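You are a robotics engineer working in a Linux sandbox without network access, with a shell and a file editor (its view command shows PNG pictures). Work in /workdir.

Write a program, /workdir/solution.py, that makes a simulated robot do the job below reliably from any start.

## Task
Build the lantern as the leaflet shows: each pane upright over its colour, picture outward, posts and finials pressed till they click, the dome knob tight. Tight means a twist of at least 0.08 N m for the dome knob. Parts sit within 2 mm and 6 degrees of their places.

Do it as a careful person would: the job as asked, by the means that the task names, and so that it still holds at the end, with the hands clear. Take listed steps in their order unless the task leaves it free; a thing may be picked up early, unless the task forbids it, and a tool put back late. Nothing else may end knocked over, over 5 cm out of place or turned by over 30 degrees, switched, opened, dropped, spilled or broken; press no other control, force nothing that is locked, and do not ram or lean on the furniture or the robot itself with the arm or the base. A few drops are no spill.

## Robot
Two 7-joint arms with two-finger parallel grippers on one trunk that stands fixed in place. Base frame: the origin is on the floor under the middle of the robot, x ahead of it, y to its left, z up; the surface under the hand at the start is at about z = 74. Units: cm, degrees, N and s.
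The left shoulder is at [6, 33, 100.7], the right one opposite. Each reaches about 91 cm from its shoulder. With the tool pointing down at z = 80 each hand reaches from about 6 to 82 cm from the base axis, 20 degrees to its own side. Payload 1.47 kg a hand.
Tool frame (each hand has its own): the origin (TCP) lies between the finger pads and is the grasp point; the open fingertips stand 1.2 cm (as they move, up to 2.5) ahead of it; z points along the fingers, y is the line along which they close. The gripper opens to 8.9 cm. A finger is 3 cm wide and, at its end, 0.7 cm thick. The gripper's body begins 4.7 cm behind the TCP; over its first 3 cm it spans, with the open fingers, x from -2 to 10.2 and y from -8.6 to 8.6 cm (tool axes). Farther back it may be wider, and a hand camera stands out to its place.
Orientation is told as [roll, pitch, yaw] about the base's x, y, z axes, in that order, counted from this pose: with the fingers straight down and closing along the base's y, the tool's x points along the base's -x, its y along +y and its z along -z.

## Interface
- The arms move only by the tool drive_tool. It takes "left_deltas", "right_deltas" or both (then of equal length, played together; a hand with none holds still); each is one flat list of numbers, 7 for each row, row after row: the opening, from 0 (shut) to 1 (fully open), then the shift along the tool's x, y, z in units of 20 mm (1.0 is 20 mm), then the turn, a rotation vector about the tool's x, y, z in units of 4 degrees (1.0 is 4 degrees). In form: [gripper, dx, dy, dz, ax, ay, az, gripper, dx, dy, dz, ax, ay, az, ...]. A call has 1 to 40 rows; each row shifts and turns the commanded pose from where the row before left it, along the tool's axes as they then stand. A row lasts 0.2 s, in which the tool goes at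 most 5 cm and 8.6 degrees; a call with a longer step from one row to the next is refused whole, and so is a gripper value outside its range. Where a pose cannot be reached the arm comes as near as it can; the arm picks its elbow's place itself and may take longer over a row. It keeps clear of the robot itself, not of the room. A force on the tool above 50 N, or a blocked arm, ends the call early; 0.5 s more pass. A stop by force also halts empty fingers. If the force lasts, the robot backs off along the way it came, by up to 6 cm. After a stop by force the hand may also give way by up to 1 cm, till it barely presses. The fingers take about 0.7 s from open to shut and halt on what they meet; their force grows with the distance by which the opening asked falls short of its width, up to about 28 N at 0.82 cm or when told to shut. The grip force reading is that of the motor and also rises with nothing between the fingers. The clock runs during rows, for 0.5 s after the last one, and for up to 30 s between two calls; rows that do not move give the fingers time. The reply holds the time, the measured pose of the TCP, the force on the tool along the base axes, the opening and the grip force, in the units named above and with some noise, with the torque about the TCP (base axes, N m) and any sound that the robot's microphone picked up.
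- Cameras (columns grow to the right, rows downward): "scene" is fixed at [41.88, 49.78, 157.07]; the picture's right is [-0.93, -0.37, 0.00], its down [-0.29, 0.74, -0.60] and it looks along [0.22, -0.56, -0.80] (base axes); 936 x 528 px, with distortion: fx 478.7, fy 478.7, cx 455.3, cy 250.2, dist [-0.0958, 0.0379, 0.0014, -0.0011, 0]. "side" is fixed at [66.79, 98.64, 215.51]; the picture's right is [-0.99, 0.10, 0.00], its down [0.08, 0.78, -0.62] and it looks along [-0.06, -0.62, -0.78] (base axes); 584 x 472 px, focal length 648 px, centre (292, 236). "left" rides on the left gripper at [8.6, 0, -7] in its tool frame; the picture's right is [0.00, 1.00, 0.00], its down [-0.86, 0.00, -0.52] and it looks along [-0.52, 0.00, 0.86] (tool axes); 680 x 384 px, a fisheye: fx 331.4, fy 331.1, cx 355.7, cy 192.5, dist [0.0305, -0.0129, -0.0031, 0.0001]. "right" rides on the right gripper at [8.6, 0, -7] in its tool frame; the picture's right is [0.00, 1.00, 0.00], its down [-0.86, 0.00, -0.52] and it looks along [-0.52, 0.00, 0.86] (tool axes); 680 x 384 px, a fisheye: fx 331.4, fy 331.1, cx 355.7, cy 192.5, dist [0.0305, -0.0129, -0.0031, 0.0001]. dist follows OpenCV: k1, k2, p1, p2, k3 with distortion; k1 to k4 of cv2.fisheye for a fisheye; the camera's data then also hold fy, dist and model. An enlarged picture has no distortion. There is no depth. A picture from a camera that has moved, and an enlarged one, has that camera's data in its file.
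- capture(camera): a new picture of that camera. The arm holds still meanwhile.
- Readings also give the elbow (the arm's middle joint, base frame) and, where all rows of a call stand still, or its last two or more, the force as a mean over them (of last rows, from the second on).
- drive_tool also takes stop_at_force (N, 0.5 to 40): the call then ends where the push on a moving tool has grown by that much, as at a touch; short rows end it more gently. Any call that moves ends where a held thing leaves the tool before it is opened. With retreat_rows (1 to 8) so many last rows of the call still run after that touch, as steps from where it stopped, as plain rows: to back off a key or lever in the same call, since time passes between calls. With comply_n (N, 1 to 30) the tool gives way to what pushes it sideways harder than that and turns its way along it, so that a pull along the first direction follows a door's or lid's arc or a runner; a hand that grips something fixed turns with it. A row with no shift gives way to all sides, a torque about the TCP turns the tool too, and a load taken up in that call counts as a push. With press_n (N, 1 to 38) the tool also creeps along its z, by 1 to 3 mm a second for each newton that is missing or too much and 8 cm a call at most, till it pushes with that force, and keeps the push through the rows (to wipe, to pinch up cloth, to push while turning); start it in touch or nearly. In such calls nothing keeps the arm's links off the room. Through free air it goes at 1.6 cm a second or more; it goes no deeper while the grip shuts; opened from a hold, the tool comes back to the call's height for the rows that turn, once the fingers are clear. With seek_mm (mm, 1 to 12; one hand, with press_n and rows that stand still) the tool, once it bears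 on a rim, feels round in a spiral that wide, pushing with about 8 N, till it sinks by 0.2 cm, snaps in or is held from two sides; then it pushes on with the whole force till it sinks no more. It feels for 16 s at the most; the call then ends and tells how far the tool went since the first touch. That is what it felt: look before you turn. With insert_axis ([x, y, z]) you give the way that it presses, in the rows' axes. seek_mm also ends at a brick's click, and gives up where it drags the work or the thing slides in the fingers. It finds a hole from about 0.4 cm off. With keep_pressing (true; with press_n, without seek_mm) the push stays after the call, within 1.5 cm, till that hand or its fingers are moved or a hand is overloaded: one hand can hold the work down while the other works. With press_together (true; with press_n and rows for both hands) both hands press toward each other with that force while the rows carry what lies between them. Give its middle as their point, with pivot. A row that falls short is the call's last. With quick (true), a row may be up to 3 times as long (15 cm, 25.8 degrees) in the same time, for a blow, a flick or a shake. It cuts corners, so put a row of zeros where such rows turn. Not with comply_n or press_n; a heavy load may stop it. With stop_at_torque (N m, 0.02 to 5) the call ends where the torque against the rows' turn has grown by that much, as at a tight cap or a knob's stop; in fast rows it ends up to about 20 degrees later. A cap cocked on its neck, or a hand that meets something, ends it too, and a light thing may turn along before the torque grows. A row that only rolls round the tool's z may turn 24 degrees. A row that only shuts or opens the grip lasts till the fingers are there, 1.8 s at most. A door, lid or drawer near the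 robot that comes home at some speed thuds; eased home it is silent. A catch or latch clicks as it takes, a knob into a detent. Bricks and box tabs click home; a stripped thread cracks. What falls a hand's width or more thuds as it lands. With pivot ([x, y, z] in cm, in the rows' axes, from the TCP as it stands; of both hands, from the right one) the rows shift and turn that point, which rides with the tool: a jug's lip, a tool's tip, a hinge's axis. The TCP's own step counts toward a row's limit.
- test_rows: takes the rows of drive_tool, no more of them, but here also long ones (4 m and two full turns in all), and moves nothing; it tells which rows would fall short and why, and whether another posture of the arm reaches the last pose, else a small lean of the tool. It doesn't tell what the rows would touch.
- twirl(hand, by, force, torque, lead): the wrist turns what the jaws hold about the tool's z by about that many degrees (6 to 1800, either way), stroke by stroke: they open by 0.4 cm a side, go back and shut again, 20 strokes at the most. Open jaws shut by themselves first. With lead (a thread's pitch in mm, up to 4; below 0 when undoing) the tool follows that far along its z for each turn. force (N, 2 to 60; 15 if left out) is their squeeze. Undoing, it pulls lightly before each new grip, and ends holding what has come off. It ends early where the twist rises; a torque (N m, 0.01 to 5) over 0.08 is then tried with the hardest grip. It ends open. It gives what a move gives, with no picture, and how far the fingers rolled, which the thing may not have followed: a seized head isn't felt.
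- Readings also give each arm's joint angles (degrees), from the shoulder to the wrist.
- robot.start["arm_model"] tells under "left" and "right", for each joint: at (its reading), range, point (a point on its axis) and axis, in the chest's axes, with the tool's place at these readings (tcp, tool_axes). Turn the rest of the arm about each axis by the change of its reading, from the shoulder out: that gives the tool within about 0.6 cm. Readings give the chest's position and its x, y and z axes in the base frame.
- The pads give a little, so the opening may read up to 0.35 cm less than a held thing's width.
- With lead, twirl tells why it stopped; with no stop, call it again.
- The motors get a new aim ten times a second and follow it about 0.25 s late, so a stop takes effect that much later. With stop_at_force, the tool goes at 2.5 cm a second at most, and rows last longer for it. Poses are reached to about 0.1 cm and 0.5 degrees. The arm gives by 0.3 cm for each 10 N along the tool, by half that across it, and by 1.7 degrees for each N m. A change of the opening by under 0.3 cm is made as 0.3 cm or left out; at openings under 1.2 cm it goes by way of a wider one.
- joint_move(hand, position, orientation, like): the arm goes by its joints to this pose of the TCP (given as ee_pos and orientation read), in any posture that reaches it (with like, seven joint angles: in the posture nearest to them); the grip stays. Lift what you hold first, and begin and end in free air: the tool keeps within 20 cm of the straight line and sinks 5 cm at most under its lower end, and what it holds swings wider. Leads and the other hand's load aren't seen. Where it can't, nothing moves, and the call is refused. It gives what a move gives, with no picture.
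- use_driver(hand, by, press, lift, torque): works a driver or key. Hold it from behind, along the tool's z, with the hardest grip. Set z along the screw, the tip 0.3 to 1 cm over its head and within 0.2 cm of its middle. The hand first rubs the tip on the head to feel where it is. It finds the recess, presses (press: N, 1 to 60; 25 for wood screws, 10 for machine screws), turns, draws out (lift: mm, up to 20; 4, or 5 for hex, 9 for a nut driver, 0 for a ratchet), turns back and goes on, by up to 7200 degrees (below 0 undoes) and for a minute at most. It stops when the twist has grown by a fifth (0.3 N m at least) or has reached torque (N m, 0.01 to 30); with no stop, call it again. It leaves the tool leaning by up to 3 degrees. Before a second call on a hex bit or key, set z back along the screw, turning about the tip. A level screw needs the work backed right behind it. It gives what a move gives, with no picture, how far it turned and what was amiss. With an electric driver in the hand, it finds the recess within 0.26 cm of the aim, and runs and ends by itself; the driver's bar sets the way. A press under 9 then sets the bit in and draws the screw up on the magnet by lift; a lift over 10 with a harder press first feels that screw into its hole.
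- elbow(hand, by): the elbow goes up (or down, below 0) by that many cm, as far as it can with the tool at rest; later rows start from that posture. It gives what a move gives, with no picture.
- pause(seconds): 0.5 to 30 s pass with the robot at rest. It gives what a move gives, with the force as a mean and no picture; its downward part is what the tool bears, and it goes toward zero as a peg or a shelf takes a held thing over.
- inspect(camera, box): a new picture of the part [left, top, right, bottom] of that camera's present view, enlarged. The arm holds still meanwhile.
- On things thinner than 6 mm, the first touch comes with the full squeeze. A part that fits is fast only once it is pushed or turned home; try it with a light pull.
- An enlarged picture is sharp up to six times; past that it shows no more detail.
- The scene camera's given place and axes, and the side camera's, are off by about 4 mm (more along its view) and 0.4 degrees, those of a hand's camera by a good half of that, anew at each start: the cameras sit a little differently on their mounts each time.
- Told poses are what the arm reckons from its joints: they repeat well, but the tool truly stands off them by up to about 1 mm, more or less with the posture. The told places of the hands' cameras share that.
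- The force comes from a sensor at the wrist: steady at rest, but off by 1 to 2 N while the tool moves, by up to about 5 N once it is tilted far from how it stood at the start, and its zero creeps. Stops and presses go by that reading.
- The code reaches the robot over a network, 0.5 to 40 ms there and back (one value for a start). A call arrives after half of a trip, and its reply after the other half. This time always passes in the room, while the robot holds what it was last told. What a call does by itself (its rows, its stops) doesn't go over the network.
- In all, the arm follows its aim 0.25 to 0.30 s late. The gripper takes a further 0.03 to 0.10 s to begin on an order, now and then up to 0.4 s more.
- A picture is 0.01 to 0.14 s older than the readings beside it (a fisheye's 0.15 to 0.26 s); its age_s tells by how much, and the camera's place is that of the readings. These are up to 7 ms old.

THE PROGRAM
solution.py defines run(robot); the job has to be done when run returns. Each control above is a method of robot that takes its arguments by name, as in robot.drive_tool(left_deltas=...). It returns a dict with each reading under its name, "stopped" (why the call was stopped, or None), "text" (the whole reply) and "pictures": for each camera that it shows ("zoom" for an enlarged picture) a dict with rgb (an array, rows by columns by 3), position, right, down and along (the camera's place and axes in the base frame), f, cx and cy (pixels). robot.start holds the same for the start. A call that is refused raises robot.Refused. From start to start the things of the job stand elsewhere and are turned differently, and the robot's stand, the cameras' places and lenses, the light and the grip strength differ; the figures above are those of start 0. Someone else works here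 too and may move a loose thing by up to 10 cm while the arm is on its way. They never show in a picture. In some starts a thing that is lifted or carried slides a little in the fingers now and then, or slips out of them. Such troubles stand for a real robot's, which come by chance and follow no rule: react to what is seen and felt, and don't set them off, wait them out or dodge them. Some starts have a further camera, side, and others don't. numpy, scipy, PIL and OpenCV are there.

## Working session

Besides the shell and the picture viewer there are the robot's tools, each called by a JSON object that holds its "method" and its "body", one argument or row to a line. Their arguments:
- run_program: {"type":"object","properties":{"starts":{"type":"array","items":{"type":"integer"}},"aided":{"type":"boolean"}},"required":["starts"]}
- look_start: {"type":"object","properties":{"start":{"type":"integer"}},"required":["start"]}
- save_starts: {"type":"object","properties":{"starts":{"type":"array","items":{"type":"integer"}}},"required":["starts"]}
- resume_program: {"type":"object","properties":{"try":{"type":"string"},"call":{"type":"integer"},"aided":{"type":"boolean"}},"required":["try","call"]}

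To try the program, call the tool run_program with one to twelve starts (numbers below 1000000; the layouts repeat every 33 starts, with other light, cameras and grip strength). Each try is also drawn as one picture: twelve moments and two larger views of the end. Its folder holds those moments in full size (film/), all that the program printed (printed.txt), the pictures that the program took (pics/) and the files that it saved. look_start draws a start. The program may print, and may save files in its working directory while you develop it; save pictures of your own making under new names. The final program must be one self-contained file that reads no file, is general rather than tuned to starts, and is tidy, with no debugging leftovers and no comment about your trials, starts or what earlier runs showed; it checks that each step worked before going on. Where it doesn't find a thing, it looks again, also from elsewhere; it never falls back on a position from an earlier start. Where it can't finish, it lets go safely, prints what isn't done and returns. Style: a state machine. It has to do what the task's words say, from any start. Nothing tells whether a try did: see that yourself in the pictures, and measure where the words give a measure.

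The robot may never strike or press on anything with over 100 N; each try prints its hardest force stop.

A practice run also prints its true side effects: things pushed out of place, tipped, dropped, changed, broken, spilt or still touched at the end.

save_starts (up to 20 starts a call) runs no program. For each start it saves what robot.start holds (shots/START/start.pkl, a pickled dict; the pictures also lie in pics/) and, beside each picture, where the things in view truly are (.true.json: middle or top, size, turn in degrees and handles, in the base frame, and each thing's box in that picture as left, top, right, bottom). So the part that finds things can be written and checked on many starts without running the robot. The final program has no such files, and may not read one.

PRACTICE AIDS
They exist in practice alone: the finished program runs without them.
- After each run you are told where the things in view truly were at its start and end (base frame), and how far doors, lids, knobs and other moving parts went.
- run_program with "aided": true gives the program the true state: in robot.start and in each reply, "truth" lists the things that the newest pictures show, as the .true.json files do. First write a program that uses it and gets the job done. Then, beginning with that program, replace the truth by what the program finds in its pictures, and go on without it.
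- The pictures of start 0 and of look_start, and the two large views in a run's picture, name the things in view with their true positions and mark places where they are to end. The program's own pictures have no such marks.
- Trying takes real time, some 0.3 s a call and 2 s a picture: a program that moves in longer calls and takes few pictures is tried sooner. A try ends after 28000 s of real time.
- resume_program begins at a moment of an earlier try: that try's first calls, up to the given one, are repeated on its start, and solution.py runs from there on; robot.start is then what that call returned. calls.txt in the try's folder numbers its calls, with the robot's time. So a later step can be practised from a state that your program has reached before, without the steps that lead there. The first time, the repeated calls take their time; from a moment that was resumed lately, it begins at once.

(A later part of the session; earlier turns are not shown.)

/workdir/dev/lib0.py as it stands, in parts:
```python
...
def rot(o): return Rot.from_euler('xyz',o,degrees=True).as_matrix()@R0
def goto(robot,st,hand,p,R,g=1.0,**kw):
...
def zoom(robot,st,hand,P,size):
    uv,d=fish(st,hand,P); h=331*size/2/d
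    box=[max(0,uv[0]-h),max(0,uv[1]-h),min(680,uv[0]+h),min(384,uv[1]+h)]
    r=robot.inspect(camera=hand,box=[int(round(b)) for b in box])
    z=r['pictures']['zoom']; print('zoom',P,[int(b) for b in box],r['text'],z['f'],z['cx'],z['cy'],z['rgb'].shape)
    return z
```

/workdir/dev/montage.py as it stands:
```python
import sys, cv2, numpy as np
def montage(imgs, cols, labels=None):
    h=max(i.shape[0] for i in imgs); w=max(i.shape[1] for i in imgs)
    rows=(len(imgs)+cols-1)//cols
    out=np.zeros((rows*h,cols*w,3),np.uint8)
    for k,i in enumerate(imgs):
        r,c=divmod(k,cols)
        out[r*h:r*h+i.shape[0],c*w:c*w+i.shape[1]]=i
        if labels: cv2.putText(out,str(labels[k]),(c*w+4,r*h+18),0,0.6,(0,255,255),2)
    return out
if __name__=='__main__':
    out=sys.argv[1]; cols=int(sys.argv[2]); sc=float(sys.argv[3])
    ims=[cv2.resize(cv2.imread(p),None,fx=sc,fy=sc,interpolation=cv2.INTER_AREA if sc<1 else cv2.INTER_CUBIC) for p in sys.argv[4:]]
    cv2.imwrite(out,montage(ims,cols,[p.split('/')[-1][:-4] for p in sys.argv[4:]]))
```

{"method": "run_program", "body": {
  "starts": [5]
}}

```text
start 5: the program ran to its end; ended at 15 s after 29 calls; force stops 0; side effects: none; picture: runs/004_start5/film.png
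truly, at the start (base frame, cm): battery tea light middle [42.2, 9.6, 76.6], turned -21.0 degrees; blue pane middle [63.8, 22.3, 80.3], turned -90.0 degrees; green pane middle [47.8, 22.3, 80.3], turned -90.0 degrees; yellow pane middle [63.8, 32.7, 80.3], turned -90.0 degrees; red pane middle [47.8, 32.7, 80.3], turned -90.0 degrees; lantern roof middle [57.0, -20.2, 77.6], turned -90.0 degrees; grooved post middle [69.0, -7.7, 80.8], turned -90.0 degrees; grooved post middle [69.0, -12.9, 80.8], turned -90.0 degrees; grooved post middle [69.0, -18.1, 80.8], turned -90.0 degrees; grooved post middle [69.0, -23.3, 80.8], turned -90.0 degrees; corner finial middle [71.0, 1.0, 75.7], turned -31.0 degrees; corner finial middle [48.4, 10.9, 75.7], turned 17.0 degrees; corner finial middle [48.5, 3.7, 75.7], turned 15.0 degrees; corner finial middle [59.6, -6.3, 75.7], turned -38.0 degrees; dome knob middle [48.0, -6.9, 76.2], turned 29.0 degrees; front pane rack middle [48.0, 27.5, 75.9], turned -90.0 degrees
truly, at the end (base frame, cm): battery tea light middle [42.2, 9.6, 76.6], turned -21.0 degrees; blue pane middle [63.8, 22.3, 80.3], turned -90.0 degrees; green pane middle [47.8, 22.3, 80.3], turned -90.0 degrees; yellow pane middle [63.8, 32.7, 80.3], turned -90.0 degrees; red pane middle [47.8, 32.7, 80.3], turned -90.0 degrees; lantern roof middle [57.0, -20.2, 77.6], turned -90.0 degrees; grooved post middle [69.0, -7.7, 80.8], turned -90.0 degrees; grooved post middle [69.0, -12.9, 80.8], turned -90.0 degrees; grooved post middle [69.0, -18.1, 80.8], turned -90.0 degrees; grooved post middle [69.0, -23.3, 80.8], turned -90.0 degrees; corner finial middle [71.0, 1.0, 75.7], turned -31.0 degrees; corner finial middle [48.4, 10.9, 75.7], turned 17.0 degrees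; corner finial middle [48.5, 3.7, 75.7], turned 15.0 degrees; corner finial middle [59.6, -6.3, 75.7], turned -38.0 degrees; dome knob middle [48.0, -6.9, 76.2], turned 29.0 degrees; post rack middle [69.0, -15.5, 75.5], turned -90.0 degrees
5.16 times; it has an f, cx and cy of its own
zoom [59, 6, 76.8] [245, 84, 468, 307] 2.83 times; it has an f, cx and cy of its own 937.2 337.4 326.9 (680, 680, 3)
zoom [48.4, 10.9, 75.7] [396, 5, 471, 81] 6.75 times; it has an f, cx and cy of its own 2238.3 -257.6 1463.8 (680, 680, 3)
zoom [48.5, 3.7, 75.7] [280, 5, 357, 82] 6.94 times; it has an f, cx and cy of its own 2299.1 624.4 1473.9 (680, 680, 3)
zoom [59.6, -6.3, 75.7] [175, 165, 234, 225] 7.65 times; it has an f, cx and cy of its own 2536.7 1589.9 314.4 (680, 680, 3)
zoom [48, -6.9, 76] [125, 12, 205, 92] 4.68 times; it has an f, cx and cy of its own 1549.9 1451.2 1167.0 (680, 680, 3)
zoom [69, -7.7, 81] [124, 244, 274, 384] 2.93 times; it has an f, cx and cy of its own 970.7 925.3 -122.0 (680, 680, 3)
zoom [63.8, 22, 81] [466, 181, 651, 367] 1.92 times; it has an f, cx and cy of its own 635.0 -218.9 87.1 (680, 680, 3)
zoom [42.2, 9.6, 76.6] [314, 154, 415, 254] 6.61 times; it has an f, cx and cy of its own 2190.0 276.2 258.2 (680, 680, 3)
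zoom [48.4, 10.9, 75.7] [346, 234, 414, 302] 7.65 times; it has an f, cx and cy of its own 2536.7 137.0 -262.5 (680, 680, 3)
zoom [48.5, 3.7, 75.7] [250, 235, 316, 301] 7.65 times; it has an f, cx and cy of its own 2536.7 925.8 -268.7 (680, 680, 3)
zoom [48, -6.9, 76] [121, 224, 191, 293] 6.21 times; it has an f, cx and cy of its own 2056.8 1789.9 -155.4 (680, 680, 3)
zoom [48, 22.3, 80] [440, 193, 651, 384] 1.70 times; it has an f, cx and cy of its own 564.3 -146.6 71.3 (680, 680, 3)
zoom [57, -20.2, 77] [245, 47, 461, 263] 2.85 times; it has an f, cx and cy of its own 946.0 345.6 462.0 (680, 680, 3)
zoom [57, -20.2, 79] [314, 127, 392, 204] 7.65 times; it has an f, cx and cy of its own 2536.7 356.9 542.7 (680, 680, 3)
zoom [52, -25.2, 76] [261, 64, 321, 125] 7.65 times; it has an f, cx and cy of its own 2536.7 860.6 1128.7 (680, 680, 3)
zoom [69, -12.9, 86] [356, 172, 425, 241] 7.65 times; it has an f, cx and cy of its own 2536.7 67.9 222.6 (680, 680, 3)
zoom [69, -12.9, 76.3] [344, 107, 415, 178] 7.65 times; it has an f, cx and cy of its own 2536.7 143.8 729.2 (680, 680, 3)
```

```bash
cd /workdir; P=runs/004_start5/pics; ls $P | grep png | tr '\n' ' '; python3 dev/montage.py view/a.png 2 1 $P/001_zoom.png $P/002_zoom.png $P/003_zoom.png;  python3 dev/montage.py view/b.png 3 1 $P/008_zoom.png $P/009_zoom.png $P/010_zoom.png $P/011_zoom.png $P/012_zoom.png $P/013_zoom.png
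```

```text
000_left.png 000_right.png 000_scene.png 000_side.png 001_zoom.png 002_zoom.png 003_zoom.png 005_zoom.png 006_zoom.png 008_zoom.png 009_zoom.png 010_zoom.png 011_zoom.png 012_zoom.png 013_zoom.png 014_zoom.png 017_zoom.png 018_zoom.png 019_zoom.png 020_zoom.png 021_zoom.png 025_zoom.png 026_zoom.png 027_zoom.png 029_zoom.png 030_zoom.png 031_right.png 
```

View /workdir/view/a.png

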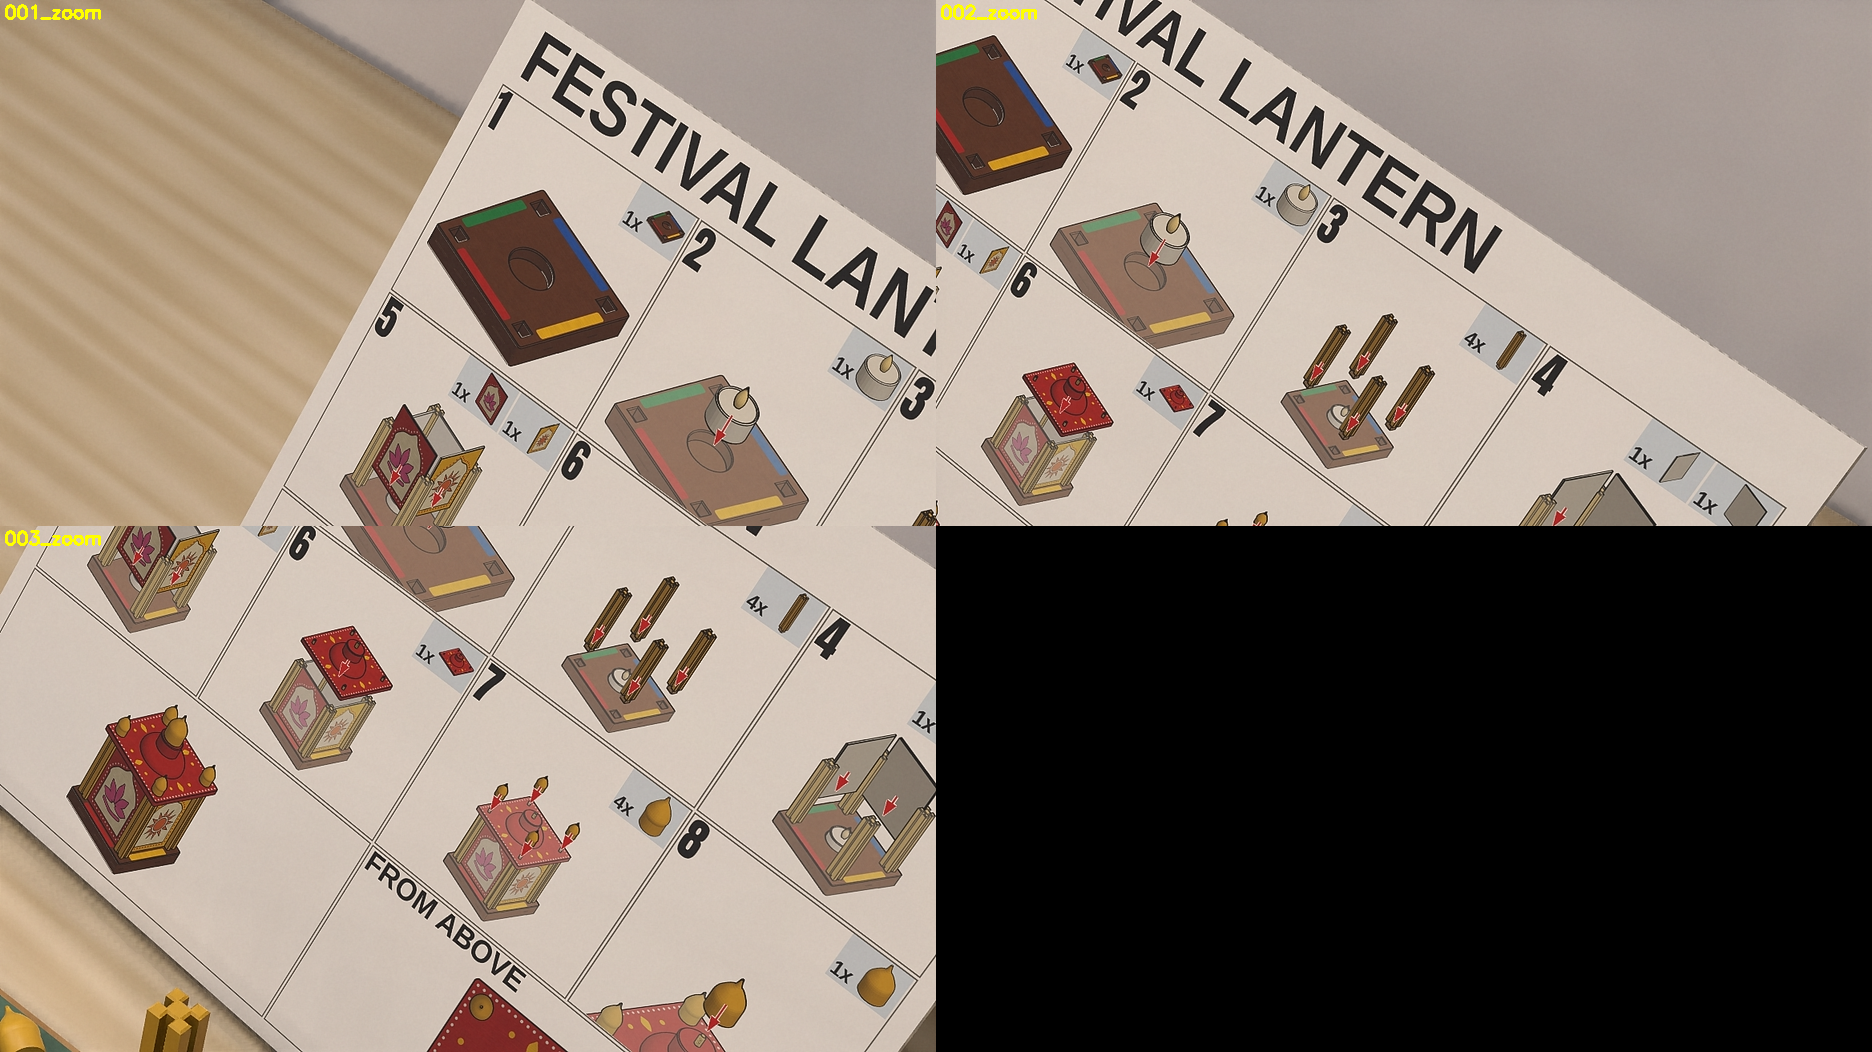

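View /workdir/view/b.png

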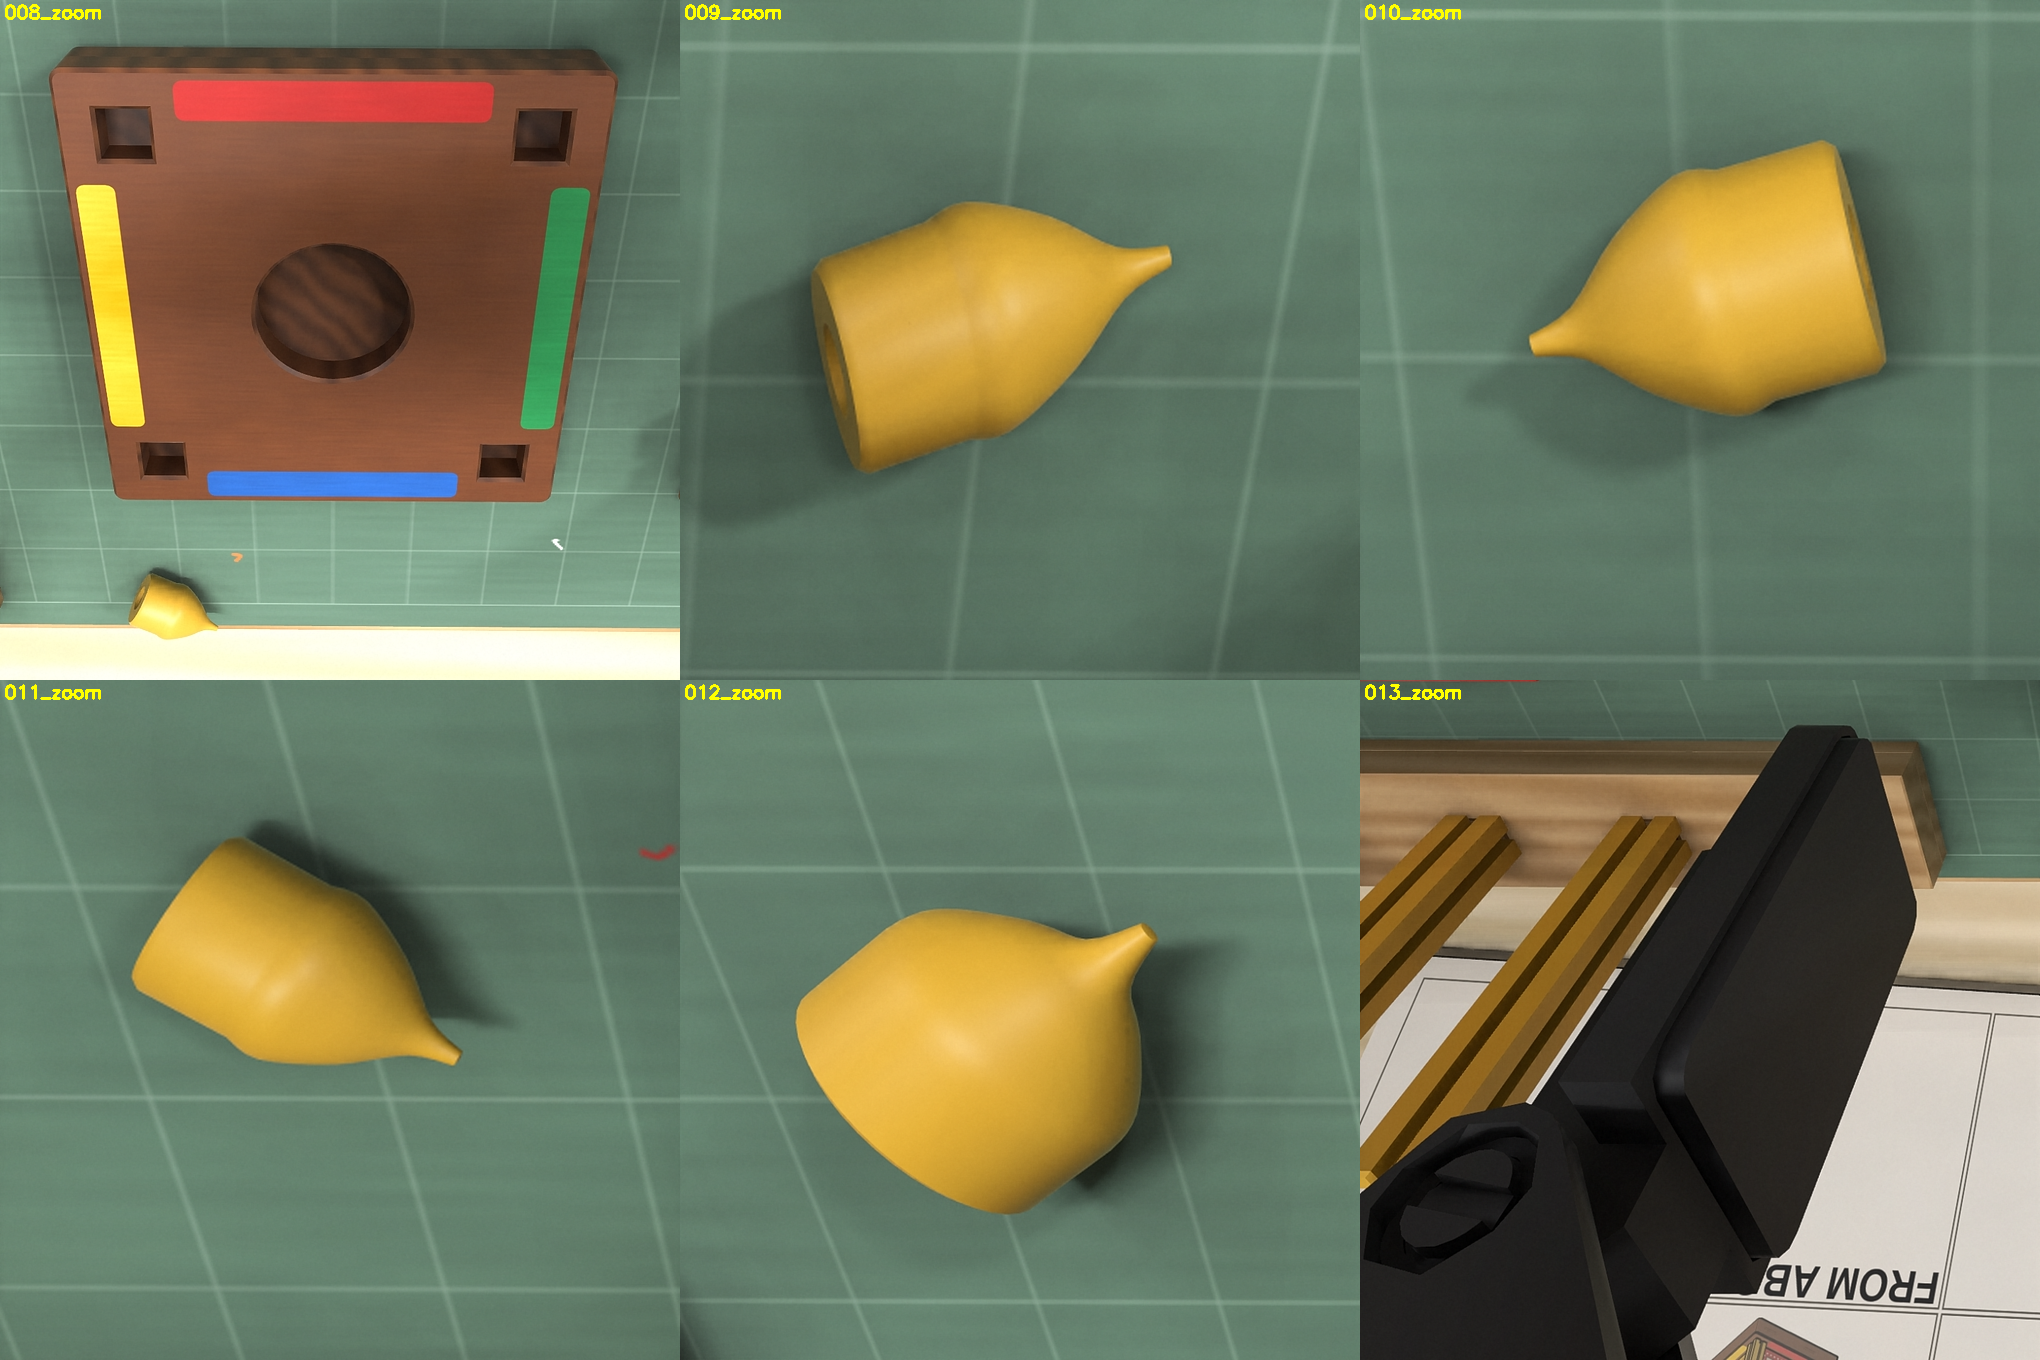

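```bash
cd /workdir; P=runs/004_start5/pics; python3 dev/montage.py view/a.png 3 0.9 $P/014_zoom.png $P/017_zoom.png $P/018_zoom.png $P/019_zoom.png $P/020_zoom.png $P/021_zoom.png;  python3 dev/montage.py view/b.png 3 0.9 $P/025_zoom.png $P/026_zoom.png $P/027_zoom.png $P/029_zoom.png $P/030_zoom.png $P/031_right.png
```

```text
(no output)
```

View /workdir/view/a.png

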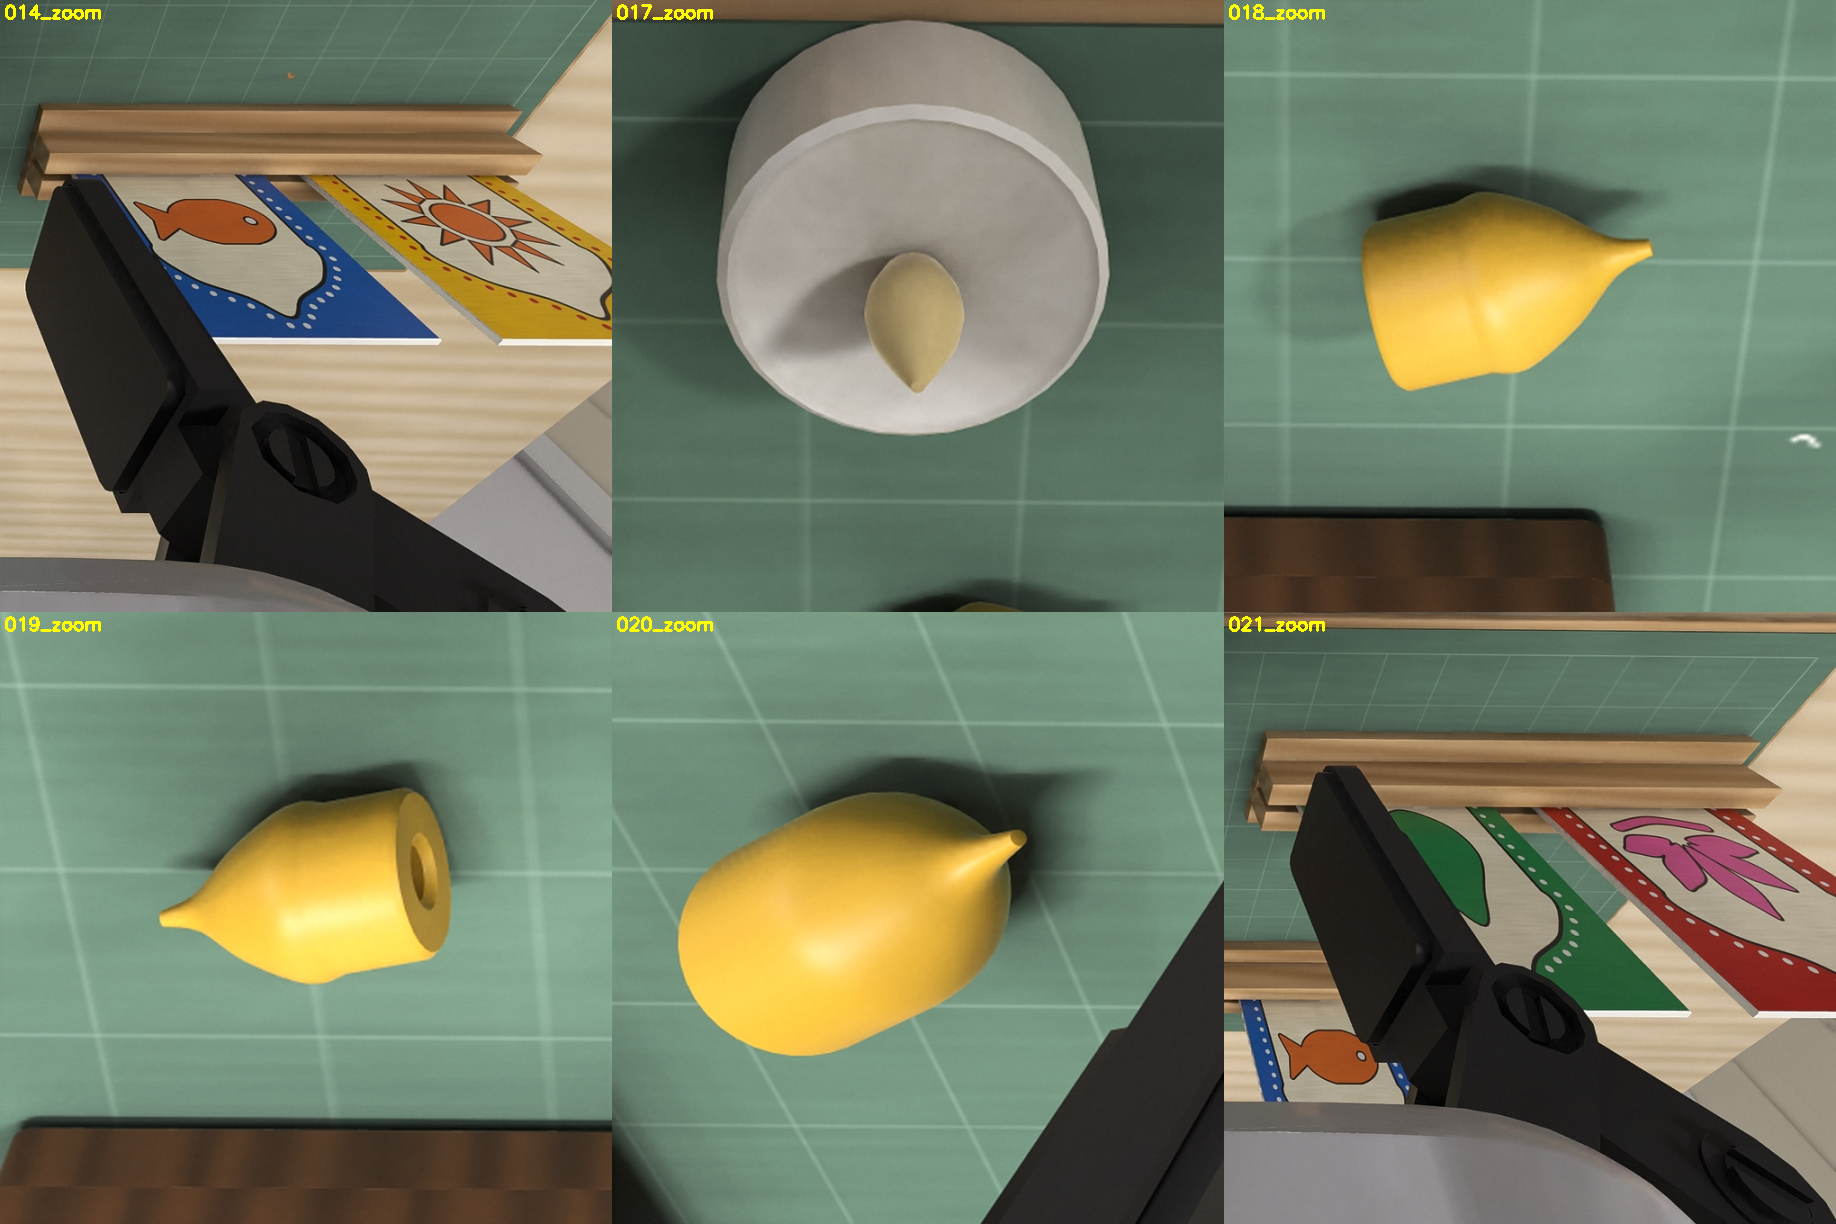

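View /workdir/view/b.png

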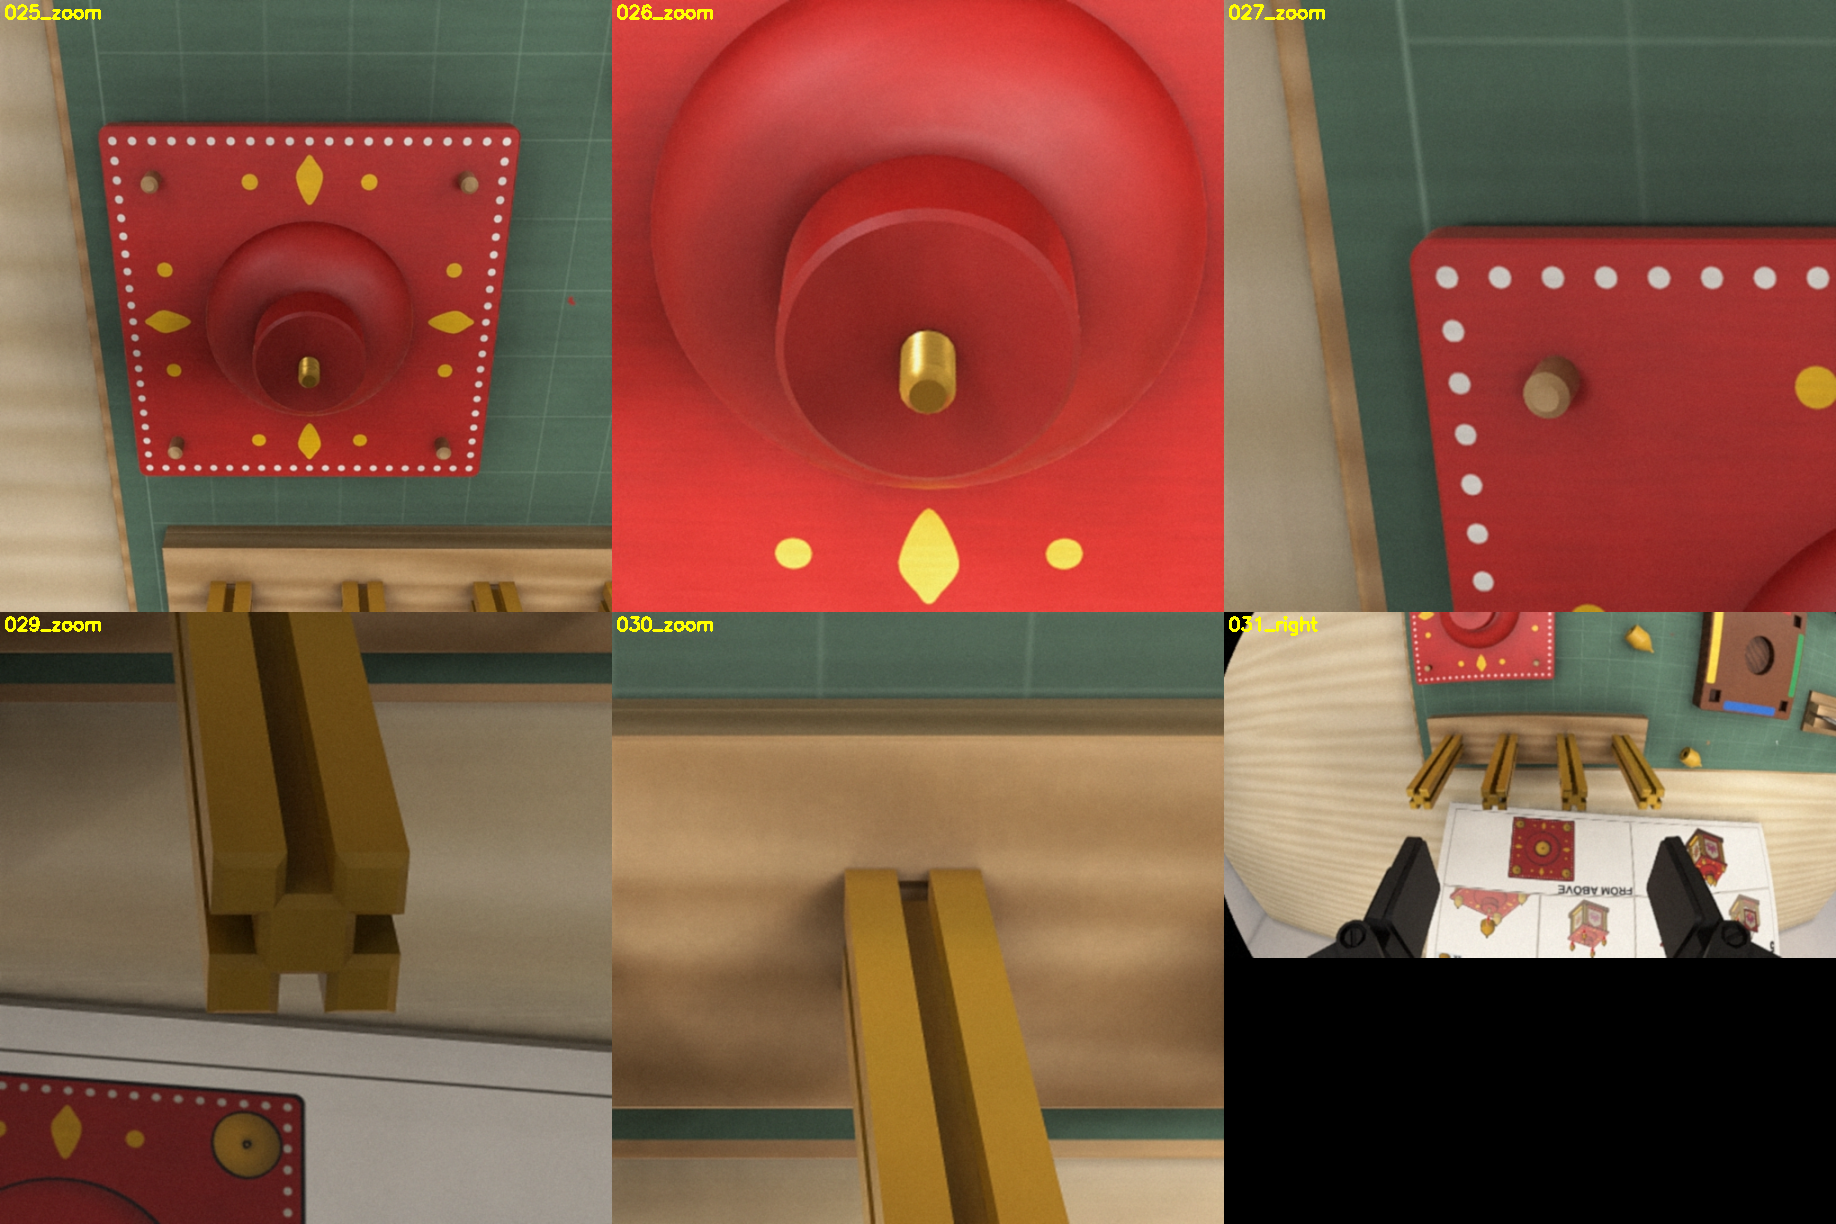

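```bash
cd /workdir; ls . dev runs; cat runs/004_start5/calls.txt | tail -5; for i in 008 025 029; do cat runs/004_start5/pics/${i}_zoom.json; echo; done
```

```text
.:
dev
pics
runs
shots
solution.py
start0
view

dev:
lib0.py
montage.py
truth.py

runs:
003_start5
004_start5
25 13.0 s inspect
26 14.8 s drive_tool
27 14.8 s inspect
28 14.8 s inspect
29 14.8 s capture
{"position": [46.31, 6.13, 97.11], "right": [0.0064, 1.0, -0.0036], "down": [0.8535, -0.0036, 0.5212], "along": [0.5211, -0.0064, -0.8535], "f": 937.2, "cx": 337.4, "cy": 326.9, "age_s": 0.234}
{"position": [45.56, -19.99, 102.06], "right": [0.0031, 1.0, -0.0034], "down": [0.8552, -0.0009, 0.5183], "along": [0.5183, -0.0045, -0.8552], "f": 946.0, "cx": 345.6, "cy": 462.0, "age_s": 0.236}
{"position": [58.5, -14.94, 102.06], "right": [0.0014, 1.0, -0.0026], "down": [0.8563, 0.0002, 0.5164], "along": [0.5164, -0.003, -0.8563], "f": 2536.7, "cx": 67.9, "cy": 222.6, "age_s": 0.235}
```

```bash
cd /workdir; cat > dev/pic.py <<'EOF'
import json, cv2, numpy as np
def load(path):
    path=path[:-4] if path.endswith('.png') else path
    d=json.load(open(path+'.json'))
    for k in ('position','right','down','along','dist'):
        if k in d: d[k]=np.array(d[k],float)
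    d['rgb']=cv2.imread(path+'.png')[:,:,::-1].copy()
    return d
def proj(p,P):
    M=np.array([p['right'],p['down'],p['along']]); q=(np.asarray(P,float)-p['position'])@M.T
    if p.get('model')=='fisheye':
        r=np.hypot(q[...,0],q[...,1])+1e-12; th=np.arctan2(r,q[...,2]); k=p['dist']
        td=th*(1+k[0]*th**2+k[1]*th**4+k[2]*th**6+k[3]*th**8)
        x,y=q[...,0]*td/r,q[...,1]*td/r
    else:
        x,y=q[...,0]/q[...,2],q[...,1]/q[...,2]
        if 'dist' in p:
            k1,k2,p1,p2,k3=p['dist']; r2=x*x+y*y; s=1+k1*r2+k2*r2*r2+k3*r2**3
            x,y=x*s+2*p1*x*y+p2*(r2+2*x*x), y*s+p1*(r2+2*y*y)+2*p2*x*y
    return np.stack([p['cx']+p['f']*x,p['cy']+p.get('fy',p['f'])*y],-1)
def ortho(p,c,z,half,ppc,grid=1.0):
    n=int(2*half*ppc); a=(np.arange(n)+0.5)/ppc-half
    X,Y=np.meshgrid(c[0]+a,c[1]+a,indexing='ij')
    uv=proj(p,np.stack([X,Y,np.full_like(X,z)],-1)).astype(np.float32)
    im=cv2.remap(p['rgb'][:,:,::-1],uv[...,0],uv[...,1],cv2.INTER_LINEAR)
    if grid:
        for g in np.arange(-int(half/grid),int(half/grid)+1)*grid:
            k=int((g+half)*ppc)
            if 0<=k<n: im[k,::4]=(255,255,0); im[::4,k]=(255,255,0)
    return im
EOF
python3 - <<'EOF'
import sys; sys.path.insert(0,'dev')
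from pic import *
from montage import montage
P='runs/004_start5/pics/'
a=ortho(load(P+'008_zoom'),(59,6),76.8,7,64)
b=ortho(load(P+'025_zoom'),(57,-20.2),75.8,7,64)
cv2.imwrite('view/a.png',montage([a,b],2))
EOF
```

```text
(no output)
```

View /workdir/view/a.png

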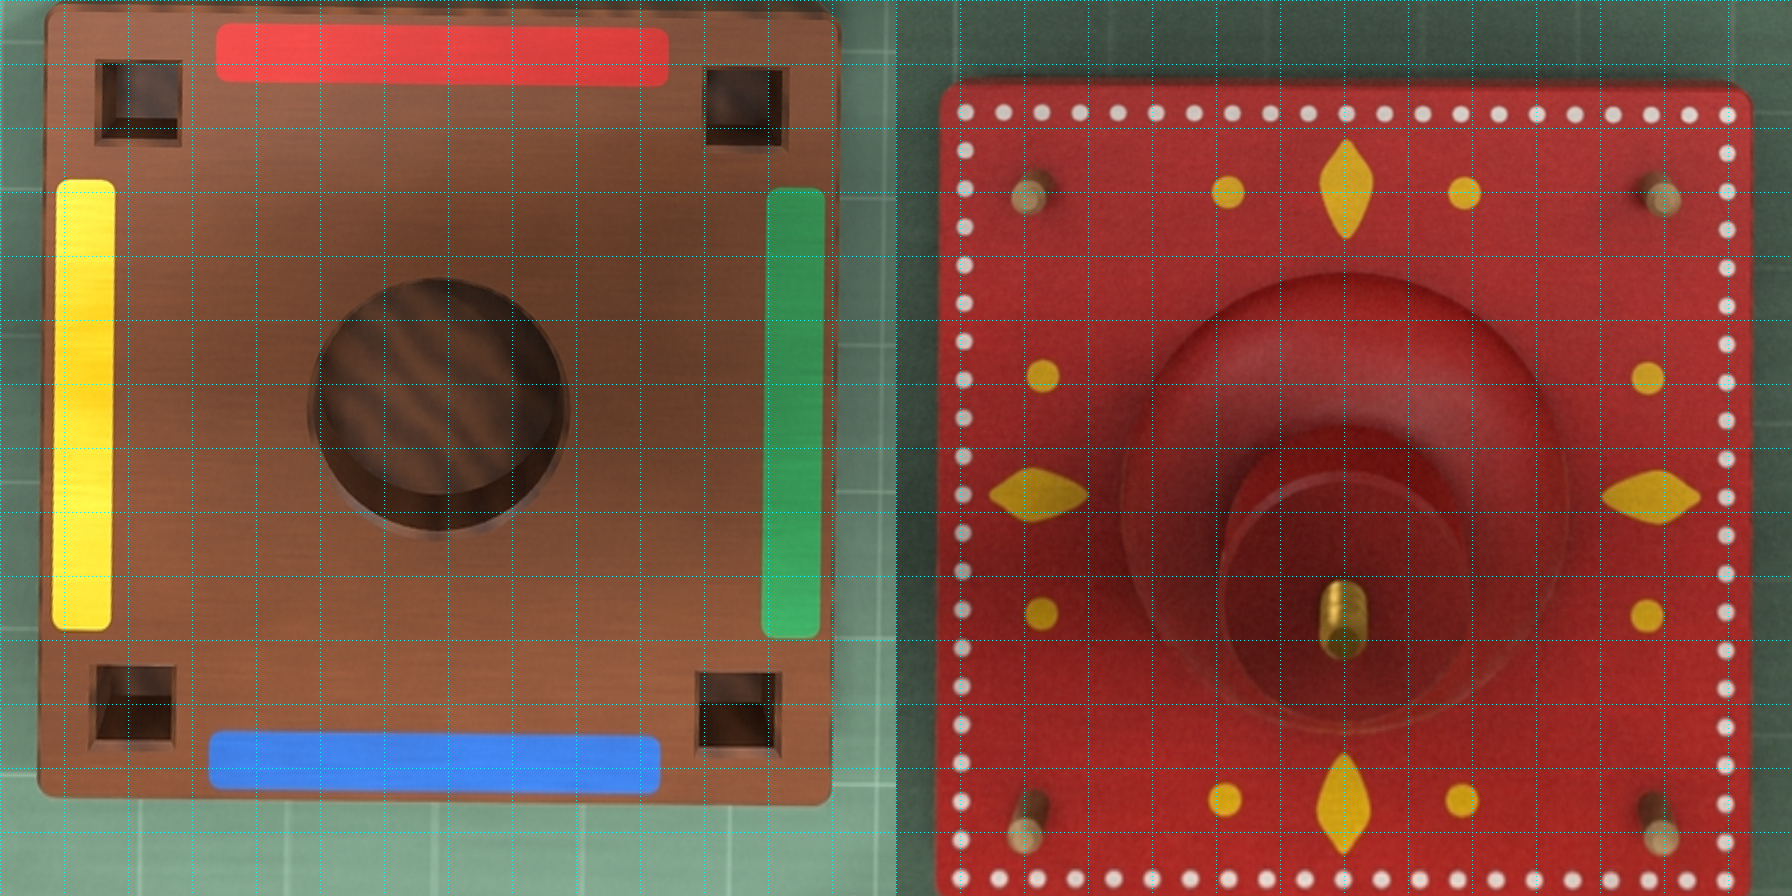

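```bash
cd /workdir; cat dev/lib0.py > solution.py; cat >> solution.py <<'EOF'
def show(tag,st,h='left'):
    print(tag,st['t'],st[h+'_ee_pos'],st[h+'_orientation'],st[h+'_force'],st[h+'_finger_gap'],st[h+'_gripper_force'],st[h+'_joint angles'],st['stopped'])
def run(robot):
    st=robot.start
    st=goto(robot,st,'left',np.array([55,6,90.]),rot([0,0,0])); show('goto',st)
    print(list(st))
    zoom(robot,st,'left',[59,6,76.8],16)
    for i in range(2):
        st=robot.pause(seconds=0.5); show('pause',st)
    zoom(robot,st,'left',[59,6,76.8],16)
    for i in range(3):
        st=robot.drive_tool(left_deltas=[1,0,0,0,0,0,0]); show('zero',st)
    for i in range(4):
        st=robot.drive_tool(left_deltas=[1,0.01,0,0,0,0,0]); show('x+0.02',st)
    for i in range(3):
        st=robot.drive_tool(left_deltas=[1,0,0.025,0,0,0,0]); show('y+0.05',st)
    for i in range(3):
        st=robot.drive_tool(left_deltas=[1,0,0,0,0.05,0,0]); show('ax+0.2',st)
    for i in range(3):
        st=goto(robot,st,'left',np.array([55,6,90.]),rot([0,0,0])); show('goto',st)
    for g in (0.5,0.3,0.2,0.1,0.0,0.05,0.4):
        st=robot.drive_tool(left_deltas=[g,0,0,0,0,0,0]); show('grip %s'%g,st)
    r=robot.test_rows(left_deltas=[1,-10,0,0,0,0,0, 1,0,-8,0,0,0,0]); print(r)
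    r=robot.test_rows(left_deltas=[1,0,0,0,0,0,20, 1,0,0,0,0,0,-40,1,0,0,0,0,0,-40]); print(r)
    r=robot.test_rows(left_deltas=[1,1,0,0,0,0,0]); print(r)
    st=goto(robot,st,'left',np.array([55,6,95.]),rot([0,0,0])); show('goto',st)
    for k in range(4):
        st=robot.drive_tool(left_deltas=[1,0,0,0,0,0,-5]*3+[1,0,0,0,0,0,0]*2); show('roll',st)
    print(st['text'])
EOF
```

```text
(no output)
```

{"method": "run_program", "body": {
  "starts": [5]
}}

```text
start 5: the program ran to its end; ended at 31 s after 36 calls; force stops 0; side effects: none; picture: runs/005_start5/film.png
truly, at the start (base frame, cm): battery tea light middle [42.2, 9.6, 76.6], turned -21.0 degrees; blue pane middle [63.8, 22.3, 80.3], turned -90.0 degrees; green pane middle [47.8, 22.3, 80.3], turned -90.0 degrees; yellow pane middle [63.8, 32.7, 80.3], turned -90.0 degrees; red pane middle [47.8, 32.7, 80.3], turned -90.0 degrees; lantern roof middle [57.0, -20.2, 77.6], turned -90.0 degrees; grooved post middle [69.0, -7.7, 80.8], turned -90.0 degrees; grooved post middle [69.0, -12.9, 80.8], turned -90.0 degrees; grooved post middle [69.0, -18.1, 80.8], turned -90.0 degrees; grooved post middle [69.0, -23.3, 80.8], turned -90.0 degrees; corner finial middle [71.0, 1.0, 75.7], turned -31.0 degrees; corner finial middle [48.4, 10.9, 75.7], turned 17.0 degrees; corner finial middle [48.5, 3.7, 75.7], turned 15.0 degrees; corner finial middle [59.6, -6.3, 75.7], turned -38.0 degrees; dome knob middle [48.0, -6.9, 76.2], turned 29.0 degrees; front pane rack middle [48.0, 27.5, 75.9], turned -90.0 degrees
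truly, at the end (base frame, cm): battery tea light middle [42.2, 9.6, 76.6], turned -21.0 degrees; blue pane middle [63.8, 22.3, 80.3], turned -90.0 degrees; green pane middle [47.8, 22.3, 80.3], turned -90.0 degrees; yellow pane middle [63.8, 32.7, 80.3], turned -90.0 degrees; red pane middle [47.8, 32.7, 80.3], turned -90.0 degrees; lantern roof middle [57.0, -20.2, 77.6], turned -90.0 degrees; grooved post middle [69.0, -7.7, 80.8], turned -90.0 degrees; grooved post middle [69.0, -12.9, 80.8], turned -90.0 degrees; grooved post middle [69.0, -18.1, 80.8], turned -90.0 degrees; grooved post middle [69.0, -23.3, 80.8], turned -90.0 degrees; corner finial middle [71.0, 1.0, 75.7], turned -31.0 degrees; corner finial middle [48.4, 10.9, 75.7], turned 17.0 degrees; corner finial middle [48.5, 3.7, 75.7], turned 15.0 degrees; corner finial middle [59.6, -6.3, 75.7], turned -38.0 degrees; dome knob middle [48.0, -6.9, 76.2], turned 29.0 degrees; lantern base middle [59.0, 6.0, 75.8], turned -90.0 degrees
[0.1, 0.0, 0.4] [0.2, -0.1, 0.1] 0.42 0.0 [38.9, 20.9, -11.5, 101.5, 4.8, 58.1, -154.0] None
grip 0.4 23.8 [55.01, 6.09, 90.04] [0.1, 0.0, 0.4] [0.1, 0.2, 0.1] 3.61 0.0 [38.9, 20.9, -11.5, 101.5, 4.8, 58.1, -154.0] None
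{'stopped': None, 'text': 'left hand would fall short: row 1, 2 (row 1: the arm is stretched; short by 3.2 cm and 0.0 degrees; no clear posture reaches the last pose from here)', 'left hand would fall short': 'row 1, 2 (row 1: the arm is stretched; short by 3.2 cm and 0.0 degrees; no clear posture reaches the last pose from here)', 'pictures': {}}
{'stopped': None, 'text': 'left hand would fall short: row 1, 2 (row 1: joint 7 at its end (1 is at the shoulder); short by 0.0 cm and 14.0 degrees; another posture of the arm reaches the last pose)', 'left hand would fall short': 'row 1, 2 (row 1: joint 7 at its end (1 is at the shoulder); short by 0.0 cm and 14.0 degrees; another posture of the arm reaches the last pose)', 'pictures': {}}
{'stopped': None, 'text': 'every row is in reach', 'every row is in reach': '', 'pictures': {}}
goto 25.3 [54.99, 6.01, 94.95] [-0.5, 0.1, -0.1] [-0.3, 0.2, 0.1] 8.89 0.1 [38.2, 18.1, -11.0, 97.1, 4.2, 65.1, -154.1] None
roll 26.8 [54.98, 6.05, 94.94] [-0.5, 0.2, 60.0] [-0.1, 0.4, 0.1] 8.89 0.0 [46.0, 18.4, -19.9, 97.6, 7.1, 64.7, -96.0] None
roll 28.4 [54.96, 6.06, 94.94] [0.2, 0.4, 119.8] [0.0, -0.1, 0.1] 8.89 0.1 [50.7, 19.2, -25.5, 97.3, 9.4, 65.3, -37.7] None
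roll 29.9 [54.98, 6.01, 94.97] [0.3, 0.1, -180.0] [0.0, 0.2, 0.0] 8.89 0.0 [58.6, 20.9, -34.9, 97.0, 13.1, 66.0, 20.1] None
roll 31.5 [54.97, 6.02, 94.91] [0.3, -0.3, -120.0] [-0.2, 0.1, 0.0] 8.89 0.1 [66.4, 23.3, -44.8, 97.0, 18.0, 66.8, 76.8] None
t: 31.5
left_ee_pos: [54.97, 6.02, 94.91]
left_orientation: [0.3, -0.3, -120.0]
left_force: [-0.2, 0.1, 0.0]
left_mean force: [-0.21, 0.22, -0.09]
left_ft_torque: [-0.02, -0.04, -0.01]
left_finger_gap: 8.89
left_gripper_force: 0.1
left_joint angles: [66.4, 23.3, -44.8, 97.0, 18.0, 66.8, 76.8]
left_elbow: [15.38, 20.69, 126.1]
right_ee_pos: [45.84, -65.84, 103.53]
right_orientation: [0.0, -0.1, 0.0]
right_force: [0.2, -0.2, 0.2]
right_mean force: [0.12, -0.27, 0.25]
right_ft_torque: [0.03, 0.03, 0.0]
right_finger_gap: 8.89
right_gripper_force: 0.1
right_joint angles: [-11.7, 8.2, -30.1, 97.0, 4.3, 75.8, 137.4]
right_elbow: [13.99, -37.3, 129.0]
left joints allow a turn about the tool's z of: [260.0, -120.0]
chest position: [0.01, 0.01, 100.69]
chest axes: [[1.0, 0.0, 0.0], [0.0, 1.0, 0.0], [0.0, 0.0, 1.0]]
```

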